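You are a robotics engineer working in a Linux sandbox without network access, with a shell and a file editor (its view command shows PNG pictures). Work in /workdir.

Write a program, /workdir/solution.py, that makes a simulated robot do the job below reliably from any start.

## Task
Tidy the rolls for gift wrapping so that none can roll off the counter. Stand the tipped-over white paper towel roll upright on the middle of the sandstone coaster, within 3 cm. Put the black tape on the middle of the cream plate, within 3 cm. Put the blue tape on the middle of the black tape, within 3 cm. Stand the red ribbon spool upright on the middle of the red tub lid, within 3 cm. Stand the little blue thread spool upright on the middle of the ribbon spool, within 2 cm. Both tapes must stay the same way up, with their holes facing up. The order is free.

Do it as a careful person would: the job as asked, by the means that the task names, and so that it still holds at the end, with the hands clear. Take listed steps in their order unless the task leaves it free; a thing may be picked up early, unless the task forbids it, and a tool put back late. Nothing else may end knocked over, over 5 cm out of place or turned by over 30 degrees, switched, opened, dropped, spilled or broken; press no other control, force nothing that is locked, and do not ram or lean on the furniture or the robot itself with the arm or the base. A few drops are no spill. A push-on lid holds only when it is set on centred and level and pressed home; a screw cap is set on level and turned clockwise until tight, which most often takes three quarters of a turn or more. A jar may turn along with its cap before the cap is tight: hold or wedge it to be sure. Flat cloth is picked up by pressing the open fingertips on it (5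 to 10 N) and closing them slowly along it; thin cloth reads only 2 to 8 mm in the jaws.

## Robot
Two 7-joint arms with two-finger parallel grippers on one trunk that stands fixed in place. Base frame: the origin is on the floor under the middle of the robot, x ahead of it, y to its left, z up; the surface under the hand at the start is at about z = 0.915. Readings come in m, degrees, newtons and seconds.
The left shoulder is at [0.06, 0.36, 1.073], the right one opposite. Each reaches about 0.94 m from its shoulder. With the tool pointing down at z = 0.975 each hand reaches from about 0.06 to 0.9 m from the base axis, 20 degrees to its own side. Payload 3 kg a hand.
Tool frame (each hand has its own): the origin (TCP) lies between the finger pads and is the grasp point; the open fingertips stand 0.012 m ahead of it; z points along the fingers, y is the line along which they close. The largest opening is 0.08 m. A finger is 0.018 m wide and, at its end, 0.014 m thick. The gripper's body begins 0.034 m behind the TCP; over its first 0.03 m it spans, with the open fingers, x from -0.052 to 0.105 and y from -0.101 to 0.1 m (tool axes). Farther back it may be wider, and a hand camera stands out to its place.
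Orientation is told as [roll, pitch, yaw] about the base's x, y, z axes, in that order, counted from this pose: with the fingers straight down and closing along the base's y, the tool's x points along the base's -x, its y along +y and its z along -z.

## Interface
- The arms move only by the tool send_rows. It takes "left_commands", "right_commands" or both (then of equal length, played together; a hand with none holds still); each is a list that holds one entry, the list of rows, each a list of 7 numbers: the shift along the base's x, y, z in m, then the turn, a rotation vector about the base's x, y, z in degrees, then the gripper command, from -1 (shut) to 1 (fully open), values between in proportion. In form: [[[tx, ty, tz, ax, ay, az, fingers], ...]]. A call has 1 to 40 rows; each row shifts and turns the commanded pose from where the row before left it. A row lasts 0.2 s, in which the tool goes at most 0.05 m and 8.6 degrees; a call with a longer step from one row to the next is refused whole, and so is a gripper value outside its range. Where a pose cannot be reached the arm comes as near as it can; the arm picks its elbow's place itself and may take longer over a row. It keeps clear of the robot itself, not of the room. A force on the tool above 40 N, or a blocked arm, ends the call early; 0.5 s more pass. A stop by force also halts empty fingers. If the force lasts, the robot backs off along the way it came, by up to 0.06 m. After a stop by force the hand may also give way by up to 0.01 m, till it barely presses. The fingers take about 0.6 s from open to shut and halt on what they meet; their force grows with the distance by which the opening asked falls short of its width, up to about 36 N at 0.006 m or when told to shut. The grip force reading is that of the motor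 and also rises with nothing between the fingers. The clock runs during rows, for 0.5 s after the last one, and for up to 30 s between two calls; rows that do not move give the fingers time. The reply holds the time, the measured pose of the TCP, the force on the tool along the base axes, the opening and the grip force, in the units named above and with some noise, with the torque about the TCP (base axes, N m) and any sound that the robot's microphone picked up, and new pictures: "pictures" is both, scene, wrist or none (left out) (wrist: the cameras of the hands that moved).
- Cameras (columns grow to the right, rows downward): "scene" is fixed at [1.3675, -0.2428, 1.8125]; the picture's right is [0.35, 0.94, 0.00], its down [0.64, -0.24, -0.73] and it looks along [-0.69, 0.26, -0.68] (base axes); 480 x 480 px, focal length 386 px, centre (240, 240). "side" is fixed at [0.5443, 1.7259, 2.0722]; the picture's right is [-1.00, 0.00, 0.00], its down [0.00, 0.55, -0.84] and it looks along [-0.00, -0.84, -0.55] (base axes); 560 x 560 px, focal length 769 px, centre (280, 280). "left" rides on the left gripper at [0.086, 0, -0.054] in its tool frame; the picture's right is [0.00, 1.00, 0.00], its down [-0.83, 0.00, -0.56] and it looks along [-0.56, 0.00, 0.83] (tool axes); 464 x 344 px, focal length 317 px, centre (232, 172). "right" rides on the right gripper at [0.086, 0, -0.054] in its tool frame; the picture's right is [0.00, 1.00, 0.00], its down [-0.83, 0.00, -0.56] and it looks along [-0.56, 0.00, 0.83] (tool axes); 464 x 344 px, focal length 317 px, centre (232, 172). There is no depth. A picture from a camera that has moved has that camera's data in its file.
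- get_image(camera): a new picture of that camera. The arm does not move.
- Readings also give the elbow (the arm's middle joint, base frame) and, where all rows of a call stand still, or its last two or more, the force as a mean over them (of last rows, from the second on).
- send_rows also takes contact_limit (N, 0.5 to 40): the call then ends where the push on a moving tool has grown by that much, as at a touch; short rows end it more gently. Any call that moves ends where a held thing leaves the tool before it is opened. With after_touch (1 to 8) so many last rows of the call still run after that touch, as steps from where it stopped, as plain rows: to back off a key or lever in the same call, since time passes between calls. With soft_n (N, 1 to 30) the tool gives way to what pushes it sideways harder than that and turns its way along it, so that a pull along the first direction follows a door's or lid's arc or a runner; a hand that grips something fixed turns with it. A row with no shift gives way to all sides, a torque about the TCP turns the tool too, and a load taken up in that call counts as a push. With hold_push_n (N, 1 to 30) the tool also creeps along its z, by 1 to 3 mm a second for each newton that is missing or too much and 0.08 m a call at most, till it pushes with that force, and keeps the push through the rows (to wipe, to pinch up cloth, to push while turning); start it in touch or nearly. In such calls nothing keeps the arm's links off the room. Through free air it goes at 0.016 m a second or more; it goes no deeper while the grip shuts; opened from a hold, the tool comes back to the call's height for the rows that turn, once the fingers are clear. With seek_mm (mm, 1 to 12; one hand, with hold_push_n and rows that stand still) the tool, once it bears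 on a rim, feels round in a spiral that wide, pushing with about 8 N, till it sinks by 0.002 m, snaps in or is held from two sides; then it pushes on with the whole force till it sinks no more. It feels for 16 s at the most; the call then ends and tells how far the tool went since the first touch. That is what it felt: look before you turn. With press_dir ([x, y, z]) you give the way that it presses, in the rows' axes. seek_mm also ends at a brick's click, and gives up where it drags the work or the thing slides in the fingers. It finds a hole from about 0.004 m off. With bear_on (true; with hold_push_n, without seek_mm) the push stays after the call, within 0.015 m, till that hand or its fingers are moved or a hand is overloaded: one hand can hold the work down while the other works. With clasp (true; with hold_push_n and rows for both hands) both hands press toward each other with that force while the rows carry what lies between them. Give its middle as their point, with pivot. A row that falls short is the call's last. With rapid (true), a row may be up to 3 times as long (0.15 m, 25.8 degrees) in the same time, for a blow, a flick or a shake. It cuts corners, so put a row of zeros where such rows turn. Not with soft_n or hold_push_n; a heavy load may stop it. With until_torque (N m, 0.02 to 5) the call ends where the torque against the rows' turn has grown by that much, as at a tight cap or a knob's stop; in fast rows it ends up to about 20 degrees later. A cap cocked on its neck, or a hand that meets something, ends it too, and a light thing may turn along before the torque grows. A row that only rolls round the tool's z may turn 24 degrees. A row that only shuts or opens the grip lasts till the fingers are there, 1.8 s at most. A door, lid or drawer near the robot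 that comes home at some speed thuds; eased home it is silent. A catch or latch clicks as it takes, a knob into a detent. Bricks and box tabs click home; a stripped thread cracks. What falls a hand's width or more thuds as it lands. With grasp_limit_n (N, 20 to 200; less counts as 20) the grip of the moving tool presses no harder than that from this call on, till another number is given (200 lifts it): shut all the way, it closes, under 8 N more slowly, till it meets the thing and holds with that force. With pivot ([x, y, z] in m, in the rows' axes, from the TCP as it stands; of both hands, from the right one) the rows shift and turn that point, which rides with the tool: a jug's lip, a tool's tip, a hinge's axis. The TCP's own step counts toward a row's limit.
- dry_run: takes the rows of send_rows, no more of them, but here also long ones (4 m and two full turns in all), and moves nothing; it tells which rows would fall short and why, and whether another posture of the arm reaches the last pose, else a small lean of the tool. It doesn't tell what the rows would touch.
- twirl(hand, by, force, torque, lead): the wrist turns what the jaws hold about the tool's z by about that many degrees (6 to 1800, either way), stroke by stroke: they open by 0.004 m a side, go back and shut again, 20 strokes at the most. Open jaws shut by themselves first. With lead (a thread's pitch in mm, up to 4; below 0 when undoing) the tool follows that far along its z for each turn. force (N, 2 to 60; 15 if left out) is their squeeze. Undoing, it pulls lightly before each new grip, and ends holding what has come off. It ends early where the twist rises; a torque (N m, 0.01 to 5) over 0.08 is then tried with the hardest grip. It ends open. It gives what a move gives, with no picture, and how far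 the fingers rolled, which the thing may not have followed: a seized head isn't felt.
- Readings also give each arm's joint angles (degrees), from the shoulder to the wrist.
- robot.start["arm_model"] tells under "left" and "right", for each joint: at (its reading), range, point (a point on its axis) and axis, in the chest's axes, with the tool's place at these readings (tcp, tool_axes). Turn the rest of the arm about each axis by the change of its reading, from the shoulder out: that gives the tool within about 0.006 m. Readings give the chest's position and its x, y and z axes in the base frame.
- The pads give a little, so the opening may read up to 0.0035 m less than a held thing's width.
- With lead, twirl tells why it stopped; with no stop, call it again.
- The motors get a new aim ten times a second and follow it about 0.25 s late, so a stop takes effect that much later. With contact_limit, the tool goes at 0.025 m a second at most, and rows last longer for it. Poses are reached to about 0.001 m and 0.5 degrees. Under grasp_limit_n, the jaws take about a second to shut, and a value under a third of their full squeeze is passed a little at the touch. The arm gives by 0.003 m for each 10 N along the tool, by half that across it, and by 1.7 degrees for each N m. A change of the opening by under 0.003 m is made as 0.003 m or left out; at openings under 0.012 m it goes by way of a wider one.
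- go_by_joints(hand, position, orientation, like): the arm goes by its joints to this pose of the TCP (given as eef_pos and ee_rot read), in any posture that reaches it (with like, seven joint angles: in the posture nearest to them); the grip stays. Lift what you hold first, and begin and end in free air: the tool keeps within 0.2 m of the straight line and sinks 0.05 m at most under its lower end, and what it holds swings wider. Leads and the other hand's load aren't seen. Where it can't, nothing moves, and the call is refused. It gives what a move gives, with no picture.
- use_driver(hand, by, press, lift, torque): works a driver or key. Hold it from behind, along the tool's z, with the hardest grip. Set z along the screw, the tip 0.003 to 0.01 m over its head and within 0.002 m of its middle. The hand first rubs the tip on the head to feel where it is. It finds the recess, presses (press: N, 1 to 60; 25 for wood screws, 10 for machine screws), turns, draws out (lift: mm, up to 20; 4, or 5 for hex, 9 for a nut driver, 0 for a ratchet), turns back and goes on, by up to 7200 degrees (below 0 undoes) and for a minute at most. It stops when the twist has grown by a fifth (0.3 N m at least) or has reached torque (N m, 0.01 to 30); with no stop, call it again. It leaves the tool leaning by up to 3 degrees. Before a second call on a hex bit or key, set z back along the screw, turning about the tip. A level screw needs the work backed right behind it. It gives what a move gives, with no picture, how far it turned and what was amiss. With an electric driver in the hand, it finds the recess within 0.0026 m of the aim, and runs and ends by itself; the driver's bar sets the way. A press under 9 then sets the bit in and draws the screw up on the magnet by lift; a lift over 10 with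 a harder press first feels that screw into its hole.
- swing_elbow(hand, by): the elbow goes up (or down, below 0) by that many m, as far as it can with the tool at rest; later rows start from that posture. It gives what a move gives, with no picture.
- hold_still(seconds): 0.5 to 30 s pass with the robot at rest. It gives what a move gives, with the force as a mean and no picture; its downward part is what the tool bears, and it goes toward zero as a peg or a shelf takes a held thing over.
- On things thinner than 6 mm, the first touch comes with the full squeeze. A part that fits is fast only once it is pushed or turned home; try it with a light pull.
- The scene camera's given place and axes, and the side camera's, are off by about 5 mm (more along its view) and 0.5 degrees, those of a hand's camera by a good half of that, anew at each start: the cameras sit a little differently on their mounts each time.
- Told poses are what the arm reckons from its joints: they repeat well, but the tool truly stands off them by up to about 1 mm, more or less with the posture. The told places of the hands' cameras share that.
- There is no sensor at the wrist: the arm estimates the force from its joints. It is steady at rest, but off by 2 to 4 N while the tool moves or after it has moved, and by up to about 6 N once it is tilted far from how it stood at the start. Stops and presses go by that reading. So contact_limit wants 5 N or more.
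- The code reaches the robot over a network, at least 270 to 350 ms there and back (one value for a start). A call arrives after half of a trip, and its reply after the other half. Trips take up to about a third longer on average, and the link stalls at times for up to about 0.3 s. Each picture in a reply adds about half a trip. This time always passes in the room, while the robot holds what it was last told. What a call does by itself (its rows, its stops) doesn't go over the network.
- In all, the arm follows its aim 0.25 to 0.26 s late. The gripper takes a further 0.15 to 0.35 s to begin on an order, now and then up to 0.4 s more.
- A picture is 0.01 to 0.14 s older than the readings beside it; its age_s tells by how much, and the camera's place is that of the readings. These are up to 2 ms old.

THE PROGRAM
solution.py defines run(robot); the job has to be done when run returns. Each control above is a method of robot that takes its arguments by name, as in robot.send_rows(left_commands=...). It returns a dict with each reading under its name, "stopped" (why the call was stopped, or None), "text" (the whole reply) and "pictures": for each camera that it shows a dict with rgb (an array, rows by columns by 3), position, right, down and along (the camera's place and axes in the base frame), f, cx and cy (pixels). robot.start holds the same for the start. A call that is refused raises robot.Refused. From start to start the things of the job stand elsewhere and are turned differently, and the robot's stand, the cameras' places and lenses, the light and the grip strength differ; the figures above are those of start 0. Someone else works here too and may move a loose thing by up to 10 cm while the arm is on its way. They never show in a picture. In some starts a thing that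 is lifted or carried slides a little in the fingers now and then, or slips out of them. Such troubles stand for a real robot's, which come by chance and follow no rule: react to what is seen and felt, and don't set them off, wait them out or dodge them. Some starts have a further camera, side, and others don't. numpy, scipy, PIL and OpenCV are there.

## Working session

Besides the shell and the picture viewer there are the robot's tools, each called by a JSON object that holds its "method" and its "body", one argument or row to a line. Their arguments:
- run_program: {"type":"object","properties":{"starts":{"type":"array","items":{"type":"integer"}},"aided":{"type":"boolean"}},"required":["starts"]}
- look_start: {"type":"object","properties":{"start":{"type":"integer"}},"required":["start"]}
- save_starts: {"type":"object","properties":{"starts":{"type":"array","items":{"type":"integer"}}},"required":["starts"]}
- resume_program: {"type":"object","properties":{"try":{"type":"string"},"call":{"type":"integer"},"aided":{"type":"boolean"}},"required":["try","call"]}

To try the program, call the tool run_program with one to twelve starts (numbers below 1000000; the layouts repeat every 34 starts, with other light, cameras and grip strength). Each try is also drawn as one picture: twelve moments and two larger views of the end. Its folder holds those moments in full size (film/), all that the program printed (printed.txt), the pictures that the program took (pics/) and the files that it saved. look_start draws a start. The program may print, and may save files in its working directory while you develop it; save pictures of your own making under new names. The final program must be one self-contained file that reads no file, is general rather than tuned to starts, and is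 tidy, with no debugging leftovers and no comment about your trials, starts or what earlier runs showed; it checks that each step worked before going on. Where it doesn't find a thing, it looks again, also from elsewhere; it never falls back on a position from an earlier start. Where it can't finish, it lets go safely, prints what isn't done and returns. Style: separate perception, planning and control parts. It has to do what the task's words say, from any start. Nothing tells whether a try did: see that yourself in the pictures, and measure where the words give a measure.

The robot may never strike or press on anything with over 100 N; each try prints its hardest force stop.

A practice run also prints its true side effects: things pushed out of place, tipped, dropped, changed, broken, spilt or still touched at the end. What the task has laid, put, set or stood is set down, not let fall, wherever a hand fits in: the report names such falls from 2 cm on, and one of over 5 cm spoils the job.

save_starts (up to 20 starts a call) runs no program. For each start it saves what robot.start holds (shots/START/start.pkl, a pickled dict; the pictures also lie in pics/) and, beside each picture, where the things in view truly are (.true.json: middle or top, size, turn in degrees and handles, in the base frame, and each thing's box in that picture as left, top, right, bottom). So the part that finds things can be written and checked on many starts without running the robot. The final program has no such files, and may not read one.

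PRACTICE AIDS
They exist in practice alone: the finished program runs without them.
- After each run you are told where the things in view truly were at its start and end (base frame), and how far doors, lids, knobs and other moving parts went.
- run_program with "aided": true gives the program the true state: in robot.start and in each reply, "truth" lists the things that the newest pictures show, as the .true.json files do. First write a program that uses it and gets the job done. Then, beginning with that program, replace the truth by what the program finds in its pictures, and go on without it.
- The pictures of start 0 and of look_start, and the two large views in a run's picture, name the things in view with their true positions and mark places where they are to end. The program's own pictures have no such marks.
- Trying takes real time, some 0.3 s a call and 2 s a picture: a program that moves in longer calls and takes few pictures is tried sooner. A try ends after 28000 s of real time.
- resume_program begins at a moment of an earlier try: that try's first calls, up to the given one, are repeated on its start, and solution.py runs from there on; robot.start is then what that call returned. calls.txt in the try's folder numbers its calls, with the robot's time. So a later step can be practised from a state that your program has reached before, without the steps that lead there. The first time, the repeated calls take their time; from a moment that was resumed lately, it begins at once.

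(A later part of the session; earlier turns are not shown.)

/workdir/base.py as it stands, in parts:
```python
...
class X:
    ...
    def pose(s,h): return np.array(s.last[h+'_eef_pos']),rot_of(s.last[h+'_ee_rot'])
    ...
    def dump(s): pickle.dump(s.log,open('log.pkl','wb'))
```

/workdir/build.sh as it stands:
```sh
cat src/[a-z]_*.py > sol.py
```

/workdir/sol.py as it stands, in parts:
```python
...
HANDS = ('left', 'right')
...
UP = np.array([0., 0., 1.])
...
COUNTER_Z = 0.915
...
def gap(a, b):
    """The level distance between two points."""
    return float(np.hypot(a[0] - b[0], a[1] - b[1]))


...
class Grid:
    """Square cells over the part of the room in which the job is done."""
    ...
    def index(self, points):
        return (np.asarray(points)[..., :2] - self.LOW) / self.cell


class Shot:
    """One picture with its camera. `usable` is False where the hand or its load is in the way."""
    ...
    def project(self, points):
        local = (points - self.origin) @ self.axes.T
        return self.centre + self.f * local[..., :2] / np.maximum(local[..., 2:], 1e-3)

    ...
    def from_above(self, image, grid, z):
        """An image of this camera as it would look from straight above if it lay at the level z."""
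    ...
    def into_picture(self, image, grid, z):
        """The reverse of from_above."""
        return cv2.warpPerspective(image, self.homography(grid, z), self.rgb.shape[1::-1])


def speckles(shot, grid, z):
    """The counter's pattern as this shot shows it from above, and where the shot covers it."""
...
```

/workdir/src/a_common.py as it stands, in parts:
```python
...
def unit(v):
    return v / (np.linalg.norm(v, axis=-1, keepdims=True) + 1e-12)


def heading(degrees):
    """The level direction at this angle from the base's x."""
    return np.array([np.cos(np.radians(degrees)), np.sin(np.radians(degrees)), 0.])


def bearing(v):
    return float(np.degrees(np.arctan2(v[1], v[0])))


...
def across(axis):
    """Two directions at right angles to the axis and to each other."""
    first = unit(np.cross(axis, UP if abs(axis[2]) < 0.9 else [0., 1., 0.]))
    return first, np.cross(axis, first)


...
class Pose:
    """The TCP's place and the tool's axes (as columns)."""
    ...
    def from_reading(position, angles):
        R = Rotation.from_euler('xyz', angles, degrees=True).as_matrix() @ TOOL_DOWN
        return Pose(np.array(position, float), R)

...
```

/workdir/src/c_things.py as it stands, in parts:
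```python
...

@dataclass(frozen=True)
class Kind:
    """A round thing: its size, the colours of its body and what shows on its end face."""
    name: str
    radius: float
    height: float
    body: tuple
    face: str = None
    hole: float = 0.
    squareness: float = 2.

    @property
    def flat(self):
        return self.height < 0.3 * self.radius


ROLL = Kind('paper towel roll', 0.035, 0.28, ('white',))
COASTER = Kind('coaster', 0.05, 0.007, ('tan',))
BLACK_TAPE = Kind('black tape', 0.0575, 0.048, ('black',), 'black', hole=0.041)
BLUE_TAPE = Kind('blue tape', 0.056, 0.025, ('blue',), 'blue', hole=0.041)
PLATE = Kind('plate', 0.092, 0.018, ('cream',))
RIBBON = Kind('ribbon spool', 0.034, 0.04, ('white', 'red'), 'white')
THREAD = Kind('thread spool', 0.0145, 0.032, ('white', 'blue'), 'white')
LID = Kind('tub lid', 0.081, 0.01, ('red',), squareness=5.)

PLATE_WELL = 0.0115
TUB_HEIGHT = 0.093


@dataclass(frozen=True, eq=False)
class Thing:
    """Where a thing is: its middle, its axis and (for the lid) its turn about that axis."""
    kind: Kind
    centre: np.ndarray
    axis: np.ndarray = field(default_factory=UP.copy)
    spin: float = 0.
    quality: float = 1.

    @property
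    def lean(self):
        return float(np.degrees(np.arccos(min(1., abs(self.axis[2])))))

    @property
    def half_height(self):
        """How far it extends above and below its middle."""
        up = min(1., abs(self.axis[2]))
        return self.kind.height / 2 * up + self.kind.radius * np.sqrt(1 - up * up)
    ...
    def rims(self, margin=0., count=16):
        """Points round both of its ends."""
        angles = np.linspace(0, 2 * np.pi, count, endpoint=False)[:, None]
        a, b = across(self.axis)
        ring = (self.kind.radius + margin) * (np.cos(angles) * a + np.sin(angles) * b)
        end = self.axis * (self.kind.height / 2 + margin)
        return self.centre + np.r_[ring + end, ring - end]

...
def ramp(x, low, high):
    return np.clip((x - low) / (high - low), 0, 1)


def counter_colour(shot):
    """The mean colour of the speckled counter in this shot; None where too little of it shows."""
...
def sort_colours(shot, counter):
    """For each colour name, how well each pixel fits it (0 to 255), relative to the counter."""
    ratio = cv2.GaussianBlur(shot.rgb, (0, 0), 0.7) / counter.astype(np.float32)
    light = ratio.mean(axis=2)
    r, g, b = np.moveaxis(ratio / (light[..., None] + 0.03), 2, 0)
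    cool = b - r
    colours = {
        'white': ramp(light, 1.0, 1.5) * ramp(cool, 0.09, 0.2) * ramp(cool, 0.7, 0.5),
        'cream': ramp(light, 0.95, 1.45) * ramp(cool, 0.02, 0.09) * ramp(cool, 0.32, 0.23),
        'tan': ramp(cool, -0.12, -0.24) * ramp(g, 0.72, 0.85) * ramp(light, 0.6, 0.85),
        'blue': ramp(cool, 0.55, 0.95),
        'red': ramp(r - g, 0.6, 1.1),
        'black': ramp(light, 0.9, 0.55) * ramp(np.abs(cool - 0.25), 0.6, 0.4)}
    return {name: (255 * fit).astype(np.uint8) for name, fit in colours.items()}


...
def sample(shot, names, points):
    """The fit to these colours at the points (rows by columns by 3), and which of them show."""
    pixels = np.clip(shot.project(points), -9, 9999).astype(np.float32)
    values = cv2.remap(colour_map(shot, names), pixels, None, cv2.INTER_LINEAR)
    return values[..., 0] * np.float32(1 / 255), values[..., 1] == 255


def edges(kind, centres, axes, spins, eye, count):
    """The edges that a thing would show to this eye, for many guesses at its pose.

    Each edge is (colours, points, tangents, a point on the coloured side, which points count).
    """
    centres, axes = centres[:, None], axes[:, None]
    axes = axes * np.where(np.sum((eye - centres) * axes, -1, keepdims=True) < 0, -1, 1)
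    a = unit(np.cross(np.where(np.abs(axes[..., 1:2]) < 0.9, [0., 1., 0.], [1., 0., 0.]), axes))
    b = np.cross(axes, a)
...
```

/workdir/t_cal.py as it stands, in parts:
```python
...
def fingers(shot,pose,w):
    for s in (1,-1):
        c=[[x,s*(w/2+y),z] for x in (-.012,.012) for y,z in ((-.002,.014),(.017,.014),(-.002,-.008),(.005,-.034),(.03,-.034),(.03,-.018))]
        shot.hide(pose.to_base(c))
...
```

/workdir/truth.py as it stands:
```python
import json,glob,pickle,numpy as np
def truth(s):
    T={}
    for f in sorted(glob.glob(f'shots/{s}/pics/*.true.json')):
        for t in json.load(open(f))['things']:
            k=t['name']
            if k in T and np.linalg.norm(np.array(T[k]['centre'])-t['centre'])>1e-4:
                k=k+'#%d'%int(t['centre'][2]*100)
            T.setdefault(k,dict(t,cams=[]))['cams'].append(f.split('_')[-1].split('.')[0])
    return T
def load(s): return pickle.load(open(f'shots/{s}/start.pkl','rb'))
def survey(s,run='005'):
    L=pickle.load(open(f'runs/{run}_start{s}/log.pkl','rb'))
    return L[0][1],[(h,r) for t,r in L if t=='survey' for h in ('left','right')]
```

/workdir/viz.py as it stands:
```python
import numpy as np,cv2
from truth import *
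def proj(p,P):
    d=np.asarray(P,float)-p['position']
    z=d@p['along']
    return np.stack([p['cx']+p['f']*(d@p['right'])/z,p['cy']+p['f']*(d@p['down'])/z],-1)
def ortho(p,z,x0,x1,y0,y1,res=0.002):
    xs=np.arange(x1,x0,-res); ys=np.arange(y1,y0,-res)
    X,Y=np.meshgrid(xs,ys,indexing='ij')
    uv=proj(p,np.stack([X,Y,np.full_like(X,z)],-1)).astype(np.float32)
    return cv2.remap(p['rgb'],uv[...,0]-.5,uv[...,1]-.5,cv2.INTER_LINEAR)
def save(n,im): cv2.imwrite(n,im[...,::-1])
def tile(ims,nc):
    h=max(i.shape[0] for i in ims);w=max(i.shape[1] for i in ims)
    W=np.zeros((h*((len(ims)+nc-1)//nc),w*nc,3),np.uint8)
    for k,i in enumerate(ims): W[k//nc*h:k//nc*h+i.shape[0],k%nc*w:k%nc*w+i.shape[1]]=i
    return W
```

```bash
cd /workdir && python - <<'E'
s=open('src/c_things.py').read()
i=s.index('@dataclass(frozen=True)\nclass Kind'); j=s.index('PLATE_WELL = ')
s=s[:i]+'''@dataclass(frozen=True)
class Kind:
    """A round thing. A tape has a card core of radius `core`; a spool has `wound` between its ends."""
    name: str
    radius: float
    height: float
    colour: str
    core: float = 0.
    wound: str = None
    wound_radius: float = 0.
    squareness: float = 2.

    @property
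    def flat(self):
        return self.height < 0.3 * self.radius

    @property
    def reach(self):
        return float(np.hypot(self.radius, self.height / 2))

    @property
    def colours(self):
        return (self.colour, self.wound) if self.wound else (self.colour,)


ROLL = Kind('paper towel roll', 0.035, 0.28, 'white')
COASTER = Kind('coaster', 0.05, 0.007, 'tan')
BLACK_TAPE = Kind('black tape', 0.0575, 0.048, 'black', core=0.041)
BLUE_TAPE = Kind('blue tape', 0.056, 0.025, 'blue', core=0.041)
PLATE = Kind('plate', 0.092, 0.018, 'cream')
RIBBON = Kind('ribbon spool', 0.034, 0.04, 'white', wound='red', wound_radius=0.031)
THREAD = Kind('thread spool', 0.0145, 0.032, 'white', wound='blue', wound_radius=0.013)
LID = Kind('tub lid', 0.081, 0.01, 'red', squareness=5.)

FLANGE = 0.003
'''+s[j:]
i=s.index('def edges(')
s=s[:i]+'''def dot(a, b):
    return np.einsum('...i,...i', a, b)


class Guesses:
    """Many guesses at the pose of a thing, to be compared with pictures all at once.

    `ground` names the colour of what it stands on: edges of that colour do not show.
    """

    def __init__(self, kind, centres, axes, spins, ground=None):
        self.kind, self.centres, self.axes, self.spins, self.ground = kind, centres, axes, spins, ground

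    def thing(self, index):
        return Thing(self.kind, self.centres[index], self.axes[index], float(self.spins[index]))

    def edges(self, eye, count):
        """Yield (colours, points, tangents, a point on the coloured side, which points count)."""
        kind, centres, axes = self.kind, self.centres[:, None], self.axes[:, None]
        to_eye = eye - centres
        axes = axes * np.where(dot(to_eye, axes) < 0, -1, 1)[..., None]
        above = dot(to_eye, axes)
        a = unit(np.cross(np.where(np.abs(axes[..., 1:2]) < 0.9, [0., 1., 0.], [1., 0., 0.]), axes))
        angles = (np.arange(count) + 0.5)[:, None] * 2 * np.pi / count
        turned = angles - np.radians(self.spins)[:, None, None]
        out = (np.cos(angles) * a + np.sin(angles) * np.cross(axes, a)) / (
            np.abs(np.cos(turned)) ** kind.squareness
            + np.abs(np.sin(turned)) ** kind.squareness) ** (1 / kind.squareness)
        tangents = np.roll(out, 1, axis=1) - np.roll(out, -1, axis=1)
        face = centres + axes * kind.height / 2
        face_shows = np.broadcast_to(above > kind.height / 2, out.shape[:2])
        side_shows = dot(to_eye, out) > kind.radius

        def outline(radius, height):
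            yield centres + axes * height / 2 + radius * out, tangents, side_shows != face_shows
            yield centres - axes * height / 2 + radius * out, tangents, side_shows
            sideways = to_eye - axes * above[..., None]
            cosine = np.minimum(radius / (np.sqrt(dot(sideways, sideways)) + 1e-9), 1)[..., None]
            steps = int(np.ceil(count * height / (2 * np.pi * radius)))
            line = centres + ((np.arange(steps) + 0.5) / steps - 0.5)[:, None] * height * axes
            for sine in np.sqrt(1 - cosine ** 2), -np.sqrt(1 - cosine ** 2):
                flank = cosine * unit(sideways) + sine * np.cross(axes, unit(sideways))
                yield line + radius * flank, axes, np.repeat(cosine[..., 0] < 0.6, steps, axis=1)

        def behind_face(points):
            rays = points - eye
            hits = eye + rays * ((kind.height / 2 - above) / (dot(rays, axes) - 1e-9))[..., None]
            return face_shows[:, :1] & (dot(hits - face, hits - face) < (kind.radius + 0.002) ** 2)

        if not kind.flat and self.ground not in kind.colours:
            for points, along, counted in outline(kind.radius, kind.height):
                yield kind.colours, points, along, centres, counted
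        if kind.wound and self.ground != kind.wound:
            for points, along, counted in outline(kind.wound_radius, kind.height - 2 * FLANGE):
                yield (kind.wound,), points, along, centres, counted & ~behind_face(points)
        if kind.wound or kind.flat:
            counted = face_shows & (side_shows | (self.ground != kind.colour))
            yield (kind.colour,), face + kind.radius * out, tangents, face, counted
        if kind.core:
            yield (kind.colour,), face + kind.core * out, tangents, face + kind.radius * out, face_shows

    def contrast(self, shot, slack, count):
        """For each guess: the mean contrast along its edges, and the share of them that shows."""
        total = shown = wanted = 0
        for colours, points, tangents, inner, counted in self.edges(shot.origin, count):
            rays = points - shot.origin
            inward = unit(np.cross(tangents, rays))
            inward *= (np.sign(dot(inward, inner - points))
                       * np.maximum(slack, 1.2 * np.sqrt(dot(rays, rays)) / shot.f))[..., None]
            inside, inside_shows = sample(shot, colours, points + inward)
            outside, outside_shows = sample(shot, colours, points - inward)
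            shows = counted & inside_shows & outside_shows
            total = total + np.sum((inside - outside) * shows, axis=1)
            shown, wanted = shown + shows.sum(axis=1), wanted + counted.sum(axis=1)
        return total / (shown + 1e-6), shown / (wanted + 1e-6)

    def evidence(self, shots, slack, count):
        """How strongly the shots speak for each guess. Some may have the thing hidden from them."""
        total = np.zeros(len(self.centres))
        for shot in shots:
            contrast, share = self.contrast(shot, slack, count)
            total += np.maximum((contrast - 0.15) * np.sqrt(share), -0.03)
        return total


def showing(shots, centre, radius):
    """The shots in which some of this ball may show."""
    def shows(shot):
        depth = (centre - shot.origin) @ shot.axes[2]
        off = np.abs(shot.project(centre) - shot.centre) - shot.centre
        return depth > -radius and (depth < radius or off.max() < 1.3 * radius * shot.f / depth)
    return [shot for shot in shots if shows(shot)]


def judged(thing, shots, ground=None):
    """The thing with its quality (its contrast in the best shot) and the weight of all evidence."""
    guess = Guesses(thing.kind, thing.centre[None], thing.axis[None], np.array([thing.spin]), ground)
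    slack = min(0.003, thing.kind.radius / 9)
    fits = [guess.contrast(shot, slack, 48) for shot in shots]
    quality = max([float(contrast[0] * min(1, share[0] / 0.3)) for contrast, share in fits] + [0.])
    return replace(thing, quality=quality, weight=float(guess.evidence(shots, slack, 48)[0]))


def refine(thing, shots, shifts, tilts=(), spread=0.008, ground=None):
    """Improve a guess by shifts along and tilts about the given directions."""
    kind, random = thing.kind, np.random.default_rng(0)
    shots = showing(shots, thing.centre, kind.reach + spread)
    shifts, tilts = np.reshape(shifts, (-1, 3)), np.reshape(tilts, (-1, 3))
    spins = kind.squareness > 2
    count = len(shifts) + len(tilts) + spins

    def guesses(x):
        tilt = x[:, len(shifts):len(shifts) + len(tilts)] @ tilts / kind.reach
        return Guesses(kind, thing.centre + x[:, :len(shifts)] @ shifts,
                       unit(thing.axis + np.cross(tilt, thing.axis)),
                       thing.spin + 2 * np.degrees(x[:, -1] / kind.reach) * spins, ground)

    mean, cover = np.zeros(count), np.eye(count) * spread ** 2
    for slack in np.geomspace(0.6 * spread, 0.001, 3 + count):
        x = np.r_[[mean], random.multivariate_normal(mean, cover, 25 * count)]
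        best = x[np.argsort(-guesses(x).evidence(shots, slack, 32))[:3 * count]]
        mean, cover = best.mean(axis=0), 1.5 * np.cov(best.T) + np.eye(count) * (0.3 * slack) ** 2
    return judged(guesses(mean[None]).thing(0), shots, ground)


def promising(kind, axis, centres, shots, keep):
    """Those of the centres at which the shots best show the thing's colours, and others round it."""
    a, b = across(axis)
    ring = (kind.core + kind.radius) / 2 if kind.core else 0.5 * kind.radius
    if axis[2] > 0.5 and kind is not ROLL:
        inner = [ring * out + axis * kind.height / 2 for out in (a, b, -a, -b)]
        outer = [1.6 * kind.radius * out + axis * kind.height / 2 for out in (a, b, -a, -b)]
    else:
        inner = [axis * kind.height * along for along in (-0.4, -0.15, 0.15, 0.4)]
        outer = [1.6 * kind.radius * out + inner[end] for out in (a, -a) for end in (0, -1)]
    total = np.zeros(len(centres))
    for part in np.array_split(np.arange(len(centres)), len(centres) // 10000 + 1):
        points = centres[part, None] + np.array(inner + outer)
        for shot in shots:
            fit, shows = sample(shot, kind.colours, points)
            total[part] += (np.where(shows, fit, 0.75)[:, :4].prod(axis=1) * shows[:, :4].any(axis=1)
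                            * (1.05 - np.where(shows, fit, 0.3)[:, 4:].mean(axis=1)))
    order = np.argsort(-total)[:keep]
    return centres[order[total[order] > 0.002]]


def search(kind, shots, level, middle, extent, lying=False, ground=None):
    """The best fit of a thing that stands or lies on this level near `middle`, or None."""
    step = min(0.01, kind.radius / 3.5)
    z = level + (kind.radius if lying else kind.height / 2)
    x, y = np.meshgrid(*(m + np.arange(-e, e + step / 2, step)
                         for m, e in zip(middle, np.broadcast_to(extent, 2))))
    centres = np.c_[x.ravel(), y.ravel(), np.full(x.size, z)]
    shots = showing(shots, np.r_[middle[:2], z], 1.4 * np.max(extent) + kind.reach)
    axes = [heading(a) for a in range(0, 180, 9 if kind is ROLL else 18)] if lying else [UP]
    options = []
    for axis in axes:
        kept = promising(kind, axis, centres, shots, 60 if lying else 500)
        options += [np.c_[kept, np.tile([*axis, spin], (len(kept), 1))]
                    for spin in ((0, 22, 45, 67) if kind.squareness > 2 else (0,))]
    options = np.concatenate(options)
    if not len(options):
        return None
    guesses = Guesses(kind, options[:, :3], options[:, 3:6], options[:, 6], ground)
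    scores = guesses.evidence(shots, 0.7 * step, 16)
    fits, enough = [], max(0.03, 0.5 * scores.max())
    while len(fits) < 3 and scores.max() > enough:
        guess = guesses.thing(np.argmax(scores))
        fits.append(refine(guess, shots, np.eye(3)[:2], [UP] * lying, 0.8 * step, ground))
        scores[np.linalg.norm(guesses.centres - guess.centre, axis=1) < min(kind.radius, 0.03)] = -1
    return max(fits, key=lambda fit: fit.weight, default=None)
'''
s=s.replace("    quality: float = 1.\n","    quality: float = 1.\n    weight: float = 0.\n")
open('src/c_things.py','w').write(s)
E
sh build.sh
cat > t_det.py <<'E'
from t_cal import *
import sys
np.set_printoptions(precision=1,suppress=True,linewidth=200)
TN={ROLL:'paper towel roll',COASTER:'sandstone coaster',BLACK_TAPE:'duct tape',BLUE_TAPE:'masking tape',PLATE:'side plate',RIBBON:'ribbon spool',THREAD:'thread spool',LID:'food tub lid'}
def colourise(S):
    for cam in {s.camera for s in S}:
        mine=[s for s in S if s.camera==cam]; cs=[counter_colour(s) for s in mine]
        hue=np.median([c/c.mean() for c in cs],0)
        for s,c in zip(mine,cs): s.colours=sort_colours(s,hue*c.mean())
if __name__=='__main__':
  R=pickle.load(open('/tmp/cal.pkl','rb'))
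  for s in map(int,sys.argv[1:]):
    S=R[s];colourise(S);T=truth(s);out=[];t0=time.time()
    for k,n in TN.items():
        t=time.time()
        f=search(k,S[:12],COUNTER_Z+(TUB_HEIGHT if k is LID else 0),(0.62,0),(0.42,0.8),lying=k is ROLL)
        e=(f.centre-T[n]['centre'])*1000
        out.append('%s %s q%.2f w%.1f%s'%(k.name[:5],e[:2],f.quality,f.weight,' b%.1f'%((bearing(f.axis)+14+90)%180-90) if k is ROLL else ''))
    print(s,'%.1fs'%(time.time()-t0),' | '.join(out))
E
python t_det.py 1 2 3 4 5 6 7 8 9 10 11 12
cat > t_near.py <<'E'
from t_det import *
L=pickle.load(open('runs/004_start0/log.pkl','rb'))
hue={}
for t,r in L:
    for c,p in r.get('pictures',{}).items():
      if c in HANDS and c+'_eef_pos' in r:
        sh=Shot(c,p); pose=Pose.from_reading(r[c+'_eef_pos'],r[c+'_ee_rot']); fingers(sh,pose,r[c+'_grip_width'])
        col=counter_colour(sh)
        if c not in hue: hue[c]=col/col.mean()
        if col is not None: gain=col.mean()
        sh.colours=sort_colours(sh,hue[c]*gain)
        tr=r['truth']; tr=tr['things'] if isinstance(tr,dict) else tr
        out=[]
        for k,n in TN.items():
            x=[a for a in tr if a['name']==n]
            if not x: continue
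            ce=np.array(x[0]['centre'])
            if gap(ce,pose.p)>0.15: continue
            ground='red' if k is RIBBON and ce[2]>1.03 and ce[0]>.75 else 'white' if k is THREAD and ce[2]>1.06 and ce[0]>.75 else None
            f=search(k,[sh],ce[2]-(k.radius if k is ROLL else k.height/2),ce+[0.02,-0.03,0],0.12,lying=k is ROLL,ground=ground)
            out.append('%s %s q%.2f w%.1f'%(k.name[:5],(f.centre-ce)[:2]*1000,f.quality,f.weight) if f else k.name[:5]+' none')
        print(t,c,' | '.join(out))
E
python t_near.py
```

```text
1 3.4s paper [-1.   0.8] q0.85 w2.9 b-0.1 | coast [-2.8 -0.8] q0.92 w4.0 | black [-0.9 -0.5] q0.65 w1.3 | blue  [ 1.  -1.1] q1.00 w4.6 | plate [ 0.5 -1.4] q1.00 w2.7 | ribbo [ 0.7 -0.8] q0.95 w2.4 | threa [ 1. -1.] q0.83 w3.1 | tub l [-2.  -2.6] q0.85 w2.6
2 3.4s paper [-0.8  0.5] q0.75 w2.5 b-0.4 | coast [-1.6 -0.9] q0.95 w3.9 | black [-0.9 -0.5] q0.74 w2.3 | blue  [-0.8 -0.6] q1.00 w4.8 | plate [-0.8 -1.1] q1.00 w3.7 | ribbo [-1.2 -0.6] q0.84 w3.0 | threa [-1.  -0.6] q0.86 w1.3 | tub l [-4.9 -2. ] q0.85 w2.7
3 3.7s paper [0.6 2.5] q0.81 w2.1 b-0.2 | coast [-0.5  1. ] q0.88 w3.8 | black [0.7 1.5] q0.69 w2.7 | blue  [-0.1  0.2] q1.00 w5.0 | plate [0.3 0.2] q1.00 w4.2 | ribbo [-0.3  0.4] q0.99 w3.5 | threa [-0.6  0.5] q0.93 w3.0 | tub l [-6.7 -3.4] q0.79 w2.0
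4 3.5s paper [-0.5  0.5] q0.90 w2.7 b-0.5 | coast [-0.3 -0.6] q0.87 w3.1 | black [-0.3  0.1] q0.77 w2.3 | blue  [-0.6 -0.1] q1.00 w4.6 | plate [-0.2 -0.2] q0.98 w2.5 | ribbo [-0.7 -0. ] q1.00 w2.5 | threa [-0.7 -0.1] q0.79 w1.7 | tub l [-3.2  0. ] q0.87 w3.1
5 3.6s paper [ 0.3 -0.7] q0.81 w2.7 b-0.1 | coast [-1.1 -2.7] q0.89 w3.4 | black [-0.2 -1.7] q0.71 w2.3 | blue  [ 0.7 -0.7] q1.00 w4.3 | plate [-0.5 -1.2] q1.00 w3.1 | ribbo [0.4 0. ] q0.80 w3.0 | threa [-0.1  0.1] q0.86 w2.4 | tub l [-1.3 -0.8] q0.88 w3.3
6 3.9s paper [-0.3  0.1] q0.81 w2.6 b-0.2 | coast [-1.8 -0.3] q0.88 w3.4 | black [-0.3 -0.1] q0.74 w2.2 | blue  [ 0.9 -0. ] q1.00 w4.8 | plate [ 0.7 -0.2] q1.00 w3.6 | ribbo [1.  0.4] q1.00 w3.8 | threa [ 252.9 -187.4] q0.34 w0.3 | tub l [-2.2 -2.5] q0.91 w2.4
7 3.8s paper [ 1.5 -0.6] q0.77 w2.3 b-0.3 | coast [ 0.1 -1.8] q0.89 w3.5 | black [ 0.9 -1. ] q0.80 w1.8 | blue  [1.1 0.3] q1.00 w4.4 | plate [ 0.7 -0.9] q0.99 w3.2 | ribbo [0.4 0.4] q0.91 w2.9 | threa [0.4 0.7] q0.97 w1.4 | tub l [-2.3 -0.1] q0.84 w2.7
8 3.6s paper [-1.  -4.2] q0.80 w2.5 b-0.3 | coast [-1.6 -5.1] q0.98 w3.0 | black [ 0.6 -3.5] q0.68 w1.4 | blue  [ 0.8 -0.5] q1.00 w4.8 | plate [ 1.1 -1.7] q1.00 w3.4 | ribbo [ 0.8 -0. ] q0.85 w3.0 | threa [0.2 0.6] q0.99 w2.7 | tub l [-1.8 -2. ] q0.82 w2.5
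9 3.5s paper [-0.1  2.8] q0.73 w2.2 b-0.0 | coast [-1.7  1.3] q0.94 w3.8 | black [-1.1  0.8] q0.70 w2.0 | blue  [-1.6  0.7] q0.99 w4.2 | plate [-2.6 -0.2] q0.98 w2.7 | ribbo [-1.   0.8] q0.82 w2.9 | threa [-1.4  0.8] q0.74 w2.5 | tub l [-4.2  0.3] q0.89 w2.4
10 3.6s paper [-1.3  0.6] q0.79 w2.5 b-0.2 | coast [-0.6 -0.4] q0.91 w3.5 | black [-0.4 -0.5] q0.71 w2.0 | blue  [-0.7  1.3] q1.00 w4.3 | plate [-0.4 -0.6] q0.99 w3.0 | ribbo [-0.4  1.2] q1.00 w3.3 | threa [-0.6  1.2] q0.79 w2.8 | tub l [-4.3 -0.8] q0.87 w2.3
11 3.7s paper [ 1.  -0.2] q0.82 w2.7 b-0.1 | coast [-0.2 -1.1] q0.96 w4.2 | black [-0.1 -0.9] q0.69 w1.7 | blue  [ 0.7 -0.4] q0.97 w4.2 | plate [-0.  -1.1] q1.00 w2.6 | ribbo [ 1. -0.] q0.81 w3.1 | threa [ 0.9 -0.2] q0.95 w2.9 | tub l [-2.3 -1.2] q0.91 w2.4
12 3.5s paper [1.9 0.6] q0.74 w2.3 b-0.5 | coast [ 0.2 -0.4] q0.96 w3.0 | black [1.1 0.1] q0.72 w2.5 | blue  [ 0.2 -1. ] q1.00 w4.4 | plate [ 0.7 -0.7] q1.00 w3.2 | ribbo [-0.2 -0.9] q0.95 w2.6 | threa [-0.2 -0.9] q0.92 w3.3 | tub l [-3.6 -1.7] q0.81 w2.5
start right coast [-2.2 -1.8] q0.97 w0.7
start left blue  [2.9 0.3] q1.00 w0.8 | ribbo none
duct tape pre right black [-2.7 -1.4] q0.79 w0.6
duct tape near right black [-1.9 -1.3] q0.75 w0.4
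duct tape at right black [-2.9 -1.2] q0.49 w0.3
grip right black [-2.9 -2.7] q0.43 w0.3
duct tape lift right black [-18.   15.2] q0.19 w0.1
duct tape carry right black [-1.1 -2.6] q0.32 w0.2 | plate [ -80.7 -111.9] q0.19 w0.0
duct tape low right black [-2.3 -2.8] q0.31 w0.2 | plate none
duct tape set right black [-2.5 -1.5] q0.31 w0.2 | plate [-12.    2.8] q0.28 w0.2
grip right black [-2.6 -2.2] q0.32 w0.2 | plate none
duct tape away right black [-2.8 -1.9] q0.82 w0.7 | plate [-92.4  78.7] q0.01 w-0.0
masking tape pre left blue  [ 3.1 -0.5] q1.00 w0.8 | threa [6.1 1.6] q0.69 w0.5
masking tape near left blue  [7.2 3. ] q0.99 w0.5 | threa [ -93.7 -135.1] q0.22 w0.1
masking tape at left blue  [2.  0.5] q0.21 w0.2 | threa [-107.3 -147.5] q0.31 w0.1
grip left blue  [ 3.5 -0. ] q0.37 w0.3 | threa [ -99.9 -152.6] q0.43 w0.2
masking tape lift left blue  [2.6 0.6] q1.00 w0.5 | threa [4.7 1.6] q0.81 w0.7
masking tape carry left black [ 3.1 -0.3] q0.71 w0.5 | plate none
masking tape low left black [ 3.1 -0.4] q0.58 w0.3 | plate none
masking tape set left black [ 3.1 -0.8] q0.55 w0.2 | plate [-31.3  14.4] q0.05 w-0.0
grip left black [4.5 1.6] q0.59 w0.3 | plate none
masking tape away left black [3.1 0.5] q0.83 w0.7 | plate [-95.6   9.5] q0.04 w-0.0
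ribbon spool pre left blue  [2.4 2.2] q0.95 w0.8 | ribbo [0.5 2.5] q0.83 w0.6
ribbon spool near left blue  [ 28.1 -17.4] q0.29 w0.2 | ribbo [2.1 4.2] q0.79 w0.6
ribbon spool at left blue  [ -6.7 -39.9] q0.27 w0.1 | ribbo [-33.1 -54.9] q0.00 w0.0
grip left blue  [ 19.9 -37.1] q0.06 w0.1 | ribbo [3.3 6.8] q0.61 w0.3
ribbon spool lift left blue  [1.6 2.4] q0.99 w0.8 | ribbo [4.1 3.9] q0.56 w0.2
ribbon spool carry left ribbo none | tub l [3.  1.2] q0.48 w0.2
ribbon spool low left ribbo [-58.4 -16.3] q0.00 w0.0 | tub l [  1.5 -10.2] q0.47 w0.2
ribbon spool set left ribbo [-94.8  44.3] q0.00 w0.0 | tub l [138.5  31.7] q0.59 w0.3
grip left ribbo none | tub l [126.3  47.3] q0.53 w0.3
ribbon spool away left ribbo [1.1 0.9] q0.99 w0.8 | tub l [-78.4  86.8] q0.33 w0.1
thread spool pre left threa [3.1 1.3] q0.88 w0.7
thread spool near left threa [6.3 1.7] q0.85 w0.7
thread spool at left threa [9.  3.2] q0.82 w0.5
grip left threa none
thread spool lift left threa [-35.8  -9.9] q0.30 w0.1
thread spool carry left ribbo [2.4 0.6] q1.00 w0.8 | threa none | tub l [-80.3  44.6] q0.33 w0.1
thread spool low left ribbo [3.4 1.1] q0.92 w0.8 | threa none | tub l [-68.   35.7] q0.29 w0.1
thread spool set left ribbo [ 1.4 -0. ] q0.77 w0.5 | threa [-67.4 -22.5] q0.18 w0.0 | tub l [-37. -47.] q0.47 w0.2
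grip left ribbo [3.  0.6] q0.66 w0.5 | threa [ 0.3 -0.2] q0.52 w0.3 | tub l [-36.4 -48.2] q0.47 w0.2
thread spool away left ribbo [2. 1.] q0.80 w0.5 | threa [3.3 1.3] q0.74 w0.6 | tub l [-16.8 -29.4] q0.30 w0.1
turn right paper [0.  2.2] q0.87 w0.4
pre right paper [-67.8  15. ] q0.67 w0.4
at right paper [24.8 -7.3] q0.47 w0.2
grip right paper [ -53.6 -102.1] q0.49 w0.2
lift right paper [-63.9  16. ] q0.52 w0.2
lift right paper [0.8 0.9] q0.85 w0.4
```

```bash
cd /workdir && cat > t_v.py <<'E'
from t_det import *
from viz import save,tile
R=pickle.load(open('/tmp/cal.pkl','rb'))
S=R[6];colourise(S); print(truth(6)['thread spool']['centre'])
ims=[s.rgb for s in S[0:6:2]]+[np.dstack([s.colours['white']]*2+[s.colours['blue']]) for s in S[0:6:2]]
L=pickle.load(open('runs/004_start0/log.pkl','rb'))
for t,r in L:
  if t in('duct tape carry','duct tape away','masking tape carry'):
    c,p=list(r['pictures'].items())[0]; sh=Shot(c,p); col=counter_colour(sh); 
    ims.append(sh.rgb)
    q=cv2.GaussianBlur(sh.rgb,(0,0),1)/col; l=q.mean(2); cool=(q[...,2]-q[...,0])/l
    sh.colours=sort_colours(sh,col)
    ims.append(np.dstack([sh.colours['cream'],sh.colours['white'],sh.colours['black']]))
    ims.append(cv2.applyColorMap(np.clip((cool+0.1)*510,0,255).astype(np.uint8),cv2.COLORMAP_JET)[...,::-1])
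save('/tmp/a.png',tile(ims,3))
E
python t_v.py
```

```text
[0.319, 0.645, 0.931]
```

View /tmp/a.png

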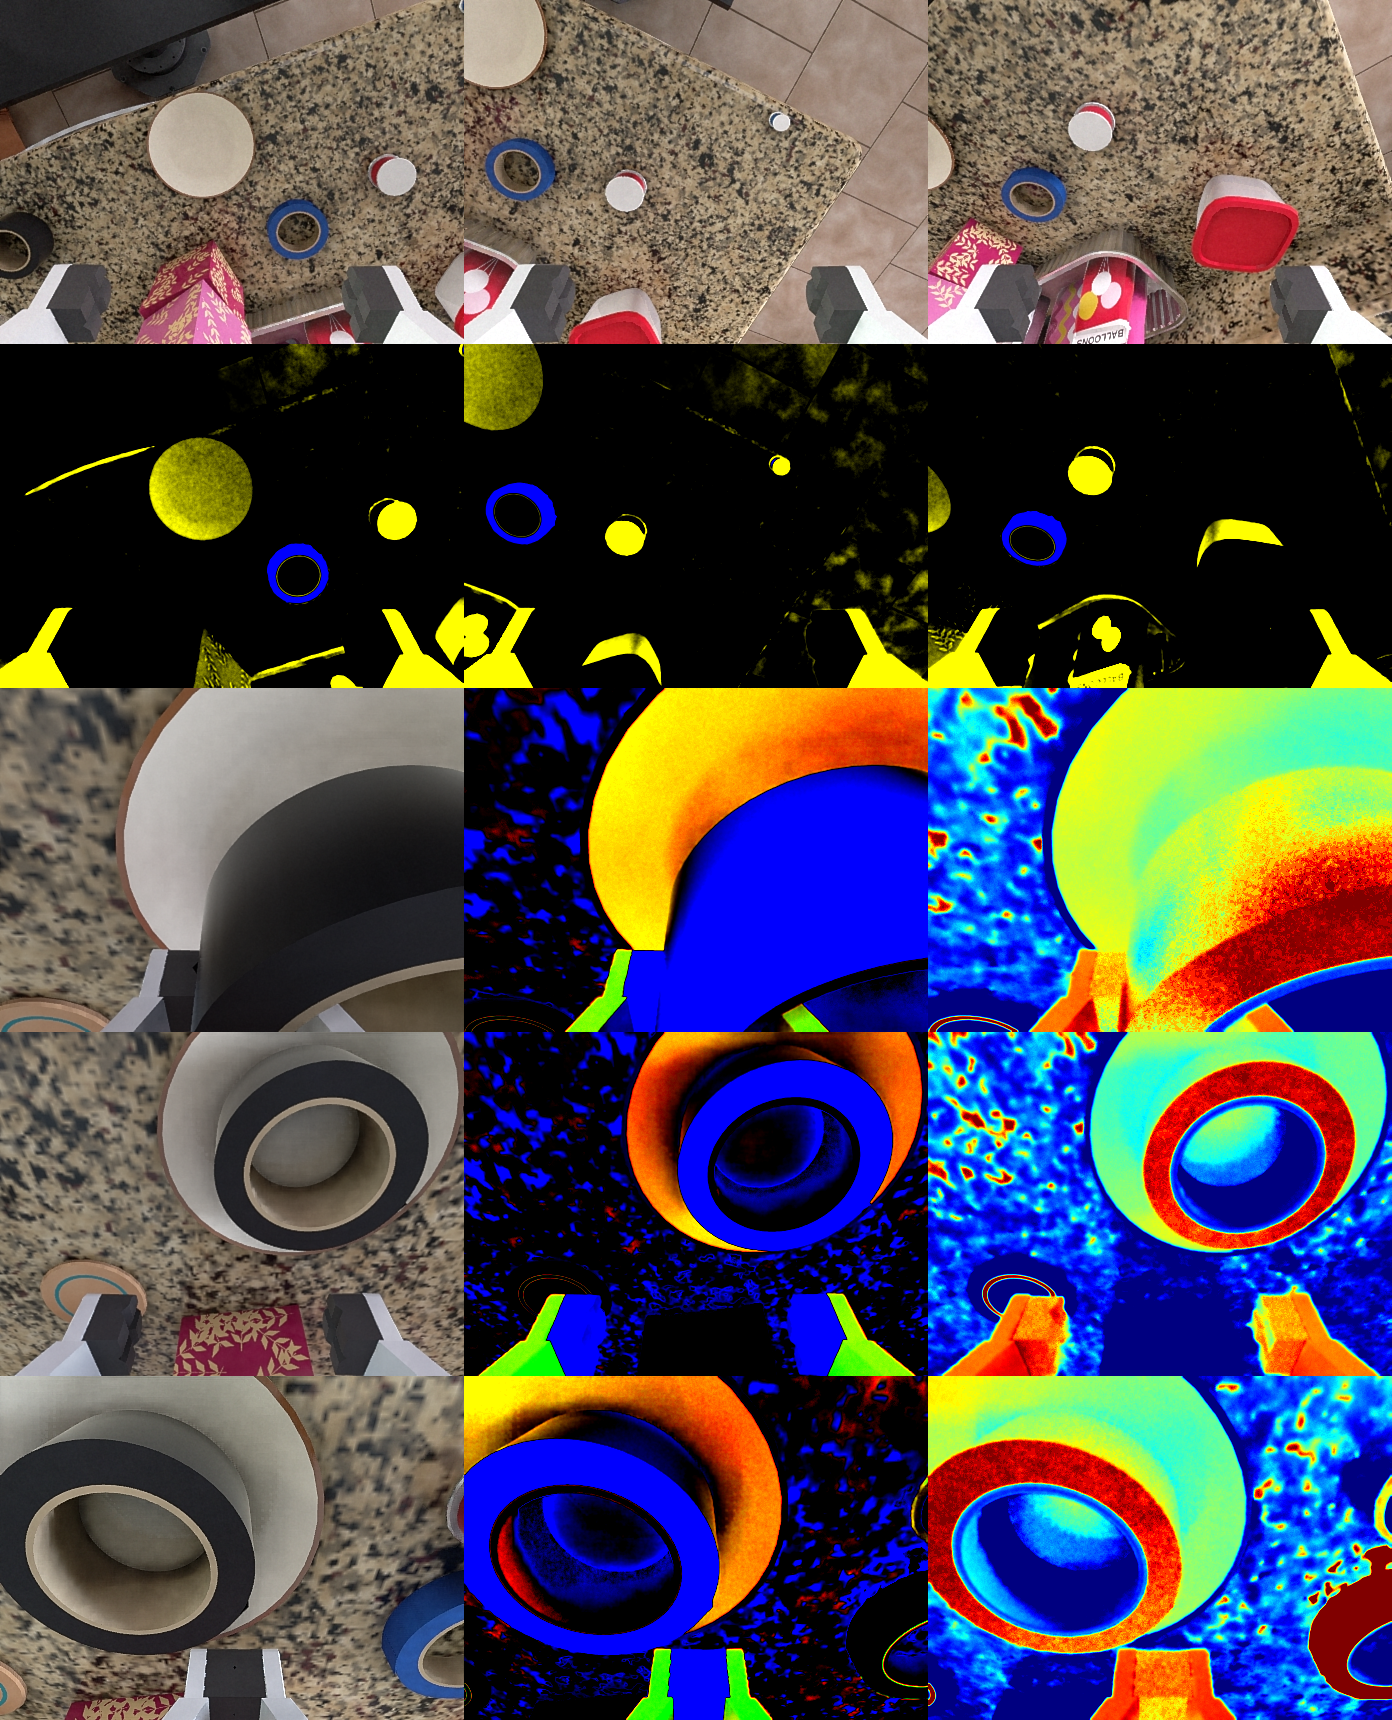

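```bash
cd /workdir && python - <<'E'
s=open('src/c_things.py').read()
s=s.replace("ring = (kind.core + kind.radius) / 2 if kind.core else 0.5 * kind.radius","ring = kind.radius * (0.5 if kind.wound else 0.85)")
s=s.replace("    total = np.zeros(len(centres))\n    for part","    total, views = np.zeros(len(centres)), np.full(len(centres), 0.5)\n    for part")
s=s.replace("""                            * (1.05 - np.where(shows, fit, 0.3)[:, 4:].mean(axis=1)))
    order = np.argsort(-total)[:keep]""","""                            * (1.05 - np.where(shows, fit, 0.3)[:, 4:].mean(axis=1)))
            views[part] += shows[:, :4].any(axis=1)
    order = np.argsort(-total / views)[:keep]""")
s=s.replace("ramp(cool, 0.32, 0.23)","ramp(cool, 0.45, 0.27)")
open('src/c_things.py','w').write(s)
E
cat > src/d_relief.py <<'E'


# ======================================================================================
# Perception: everything else that stands on the counter
# ======================================================================================

def disc(radius):
    return cv2.getStructuringElement(cv2.MORPH_ELLIPSE, (2 * radius + 1,) * 2)


def bare_counter(shots, grid):
    """For each shot, the cells in which it sees the same speckles as another shot does."""
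    flats, covers = zip(*(speckles(shot, grid, COUNTER_Z) for shot in shots))
    flats = [np.tanh(flat / (0.7 * flat[cover].std() + 1e-6)) for flat, cover in zip(flats, covers)]

    def around(image):
        return cv2.GaussianBlur(image, (0, 0), 2.5)
    strengths = [np.sqrt(around(flat * flat) + 0.02) for flat in flats]
    agreed = np.zeros((len(shots),) + grid.shape, np.uint8)
    for a, b in itertools.combinations(range(len(shots)), 2):
        same = (around(flats[a] * flats[b]) > 0.68 * strengths[a] * strengths[b]) & covers[a] & covers[b]
        agreed[[a, b]] |= cv2.morphologyEx(same.astype(np.uint8), cv2.MORPH_OPEN, disc(4))
    for mask in agreed:
        _, labels, stats, _ = cv2.connectedComponentsWithStats(mask)
        mask[stats[labels, cv2.CC_STAT_AREA] * grid.cell ** 2 < 0.005] = 0
    return agreed


class Relief:
    """How high things may stand on each cell, apart from the things of the job.

    The room along a ray is empty if the ray ends on bare counter, on plain paper or on a known
    thing. All that is left over counts as taken, so clear glass is kept clear of as well.
    """
    TALLEST = 0.30

    def __init__(self, shots, things):
        fine, self.grid = Grid(0.003), Grid(0.01)
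        masks = bare_counter(shots, fine)
        bare = cv2.resize(masks.max(axis=0) * np.float32(1), self.grid.shape[::-1],
                          interpolation=cv2.INTER_AREA) > 0.5
        ends = [self.harmless(shot, shot.into_picture(mask * np.uint8(255), fine, COUNTER_Z), things)
                for shot, mask in zip(shots, masks)]
        heights = np.full(self.grid.shape, self.TALLEST, np.float32)
        for rise in np.arange(self.TALLEST - 0.01, -0.005, -0.01):
            for shot, end in zip(shots, ends):
                heights[shot.from_above(end, self.grid, COUNTER_Z + rise) > 200] = rise
        self.raw = heights.copy()
        self.front = self.front_edge(bare)
        heights[np.arange(len(heights))[:, None] < self.front + 2] = 0
        heights = cv2.morphologyEx(heights, cv2.MORPH_CLOSE, disc(1))
        heights = cv2.morphologyEx(heights, cv2.MORPH_OPEN, disc(3))
        self.heights = cv2.dilate(heights, disc(1))
        self.bare = bare

    @staticmethod
    def harmless(shot, bare, things):
        """The pixels of a shot whose rays meet nothing unknown."""
        plain = np.zeros_like(bare)
        if shot.camera in HANDS:
            plain = cv2.inRange(shot.colours['white'], 200, 255)
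            for thing in things:
                body = np.zeros_like(bare)
                pixels = np.clip(shot.project(thing.rims()), -4000, 4000).astype(np.int32)
                cv2.fillConvexPoly(body, cv2.convexHull(pixels), 255)
                if judged(thing, [shot]).quality > 0.55:
                    plain |= body
            plain = cv2.morphologyEx(plain, cv2.MORPH_OPEN, disc(5))
        return cv2.morphologyEx(bare | plain, cv2.MORPH_CLOSE, disc(7 if shot.camera in HANDS else 2)) * shot.usable

    @staticmethod
    def front_edge(bare):
        """For each column of cells, the first row of the counter, seen from the robot."""
        first = np.where(bare.any(axis=0), bare.argmax(axis=0), np.nan)
        return int(np.nanpercentile(first, 40))
E
sh build.sh
cat > t_rel.py <<'E'
from t_det import *
from viz import save,tile
R=pickle.load(open('/tmp/cal.pkl','rb'))
try: TH=pickle.load(open('/tmp/things.pkl','rb'))
except: TH={}
ims=[]
for s in map(int,sys.argv[1:]):
    S=R[s];colourise(S);T=truth(s)
    if s not in TH: TH[s]=[search(k,S[:12],COUNTER_Z+(TUB_HEIGHT if k is LID else 0),(0.62,0),(0.42,0.8),lying=k is ROLL) for k in TN]
    K={k.name:k for k in TN}; th=[replace(t,kind=K[t.kind.name]) for t in TH[s]]
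    print(s,[round(gap(t.centre,T[TN[t.kind]]['centre'])*1000) for t in th])
    t=time.time(); r=Relief(S,th); print(time.time()-t,r.front)
    for H in (r.raw,r.heights):
        im=cv2.applyColorMap((H/0.3*255).astype(np.uint8),cv2.COLORMAP_TURBO)[...,::-1]
        im=cv2.resize(im,None,fx=5,fy=5,interpolation=cv2.INTER_NEAREST)
        px=lambda p:tuple(int(v) for v in ((r.grid.index(np.array(p))+.5)*5)[::-1])
        for t in th: cv2.polylines(im,[cv2.convexHull(np.array([px(p) for p in t.rims()]))],True,(255,255,255))
        g=np.array(T['gift box lid']['centre']); off=g-[0.642,0.059,0]
        for c,rad in(((0.60,-0.388),0.052),((0.72,-0.62),0.052),((0.64,0.057),0.064)): cv2.circle(im,px(off[:2]+c),int(rad*500),(255,0,255))
        ims.append(im)
pickle.dump(TH,open('/tmp/things.pkl','wb'))
save('/tmp/a.png',tile(ims,2))
E
python t_rel.py 6 7 4
```

```text
6 [0, 2, 0, 1, 1, 1, 1, 3]Traceback (most recent call last):
  File "/workdir/t_rel.py", line 12, in <module>
    t=time.time(); r=Relief(S,th); print(time.time()-t,r.front)
                     ~~~~~~^^^^^^
  File "/workdir/sol.py", line 571, in __init__
    heights[np.arange(len(heights))[:, None] < self.front + 2] = 0
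    ~~~~~~~^^^^^^^^^^^^^^^^^^^^^^^^^^^^^^^^^^^^^^^^^^^^^^^^^^^
IndexError: boolean index did not match indexed array along axis 1; size of axis is 176 but size of corresponding boolean axis is 1
```

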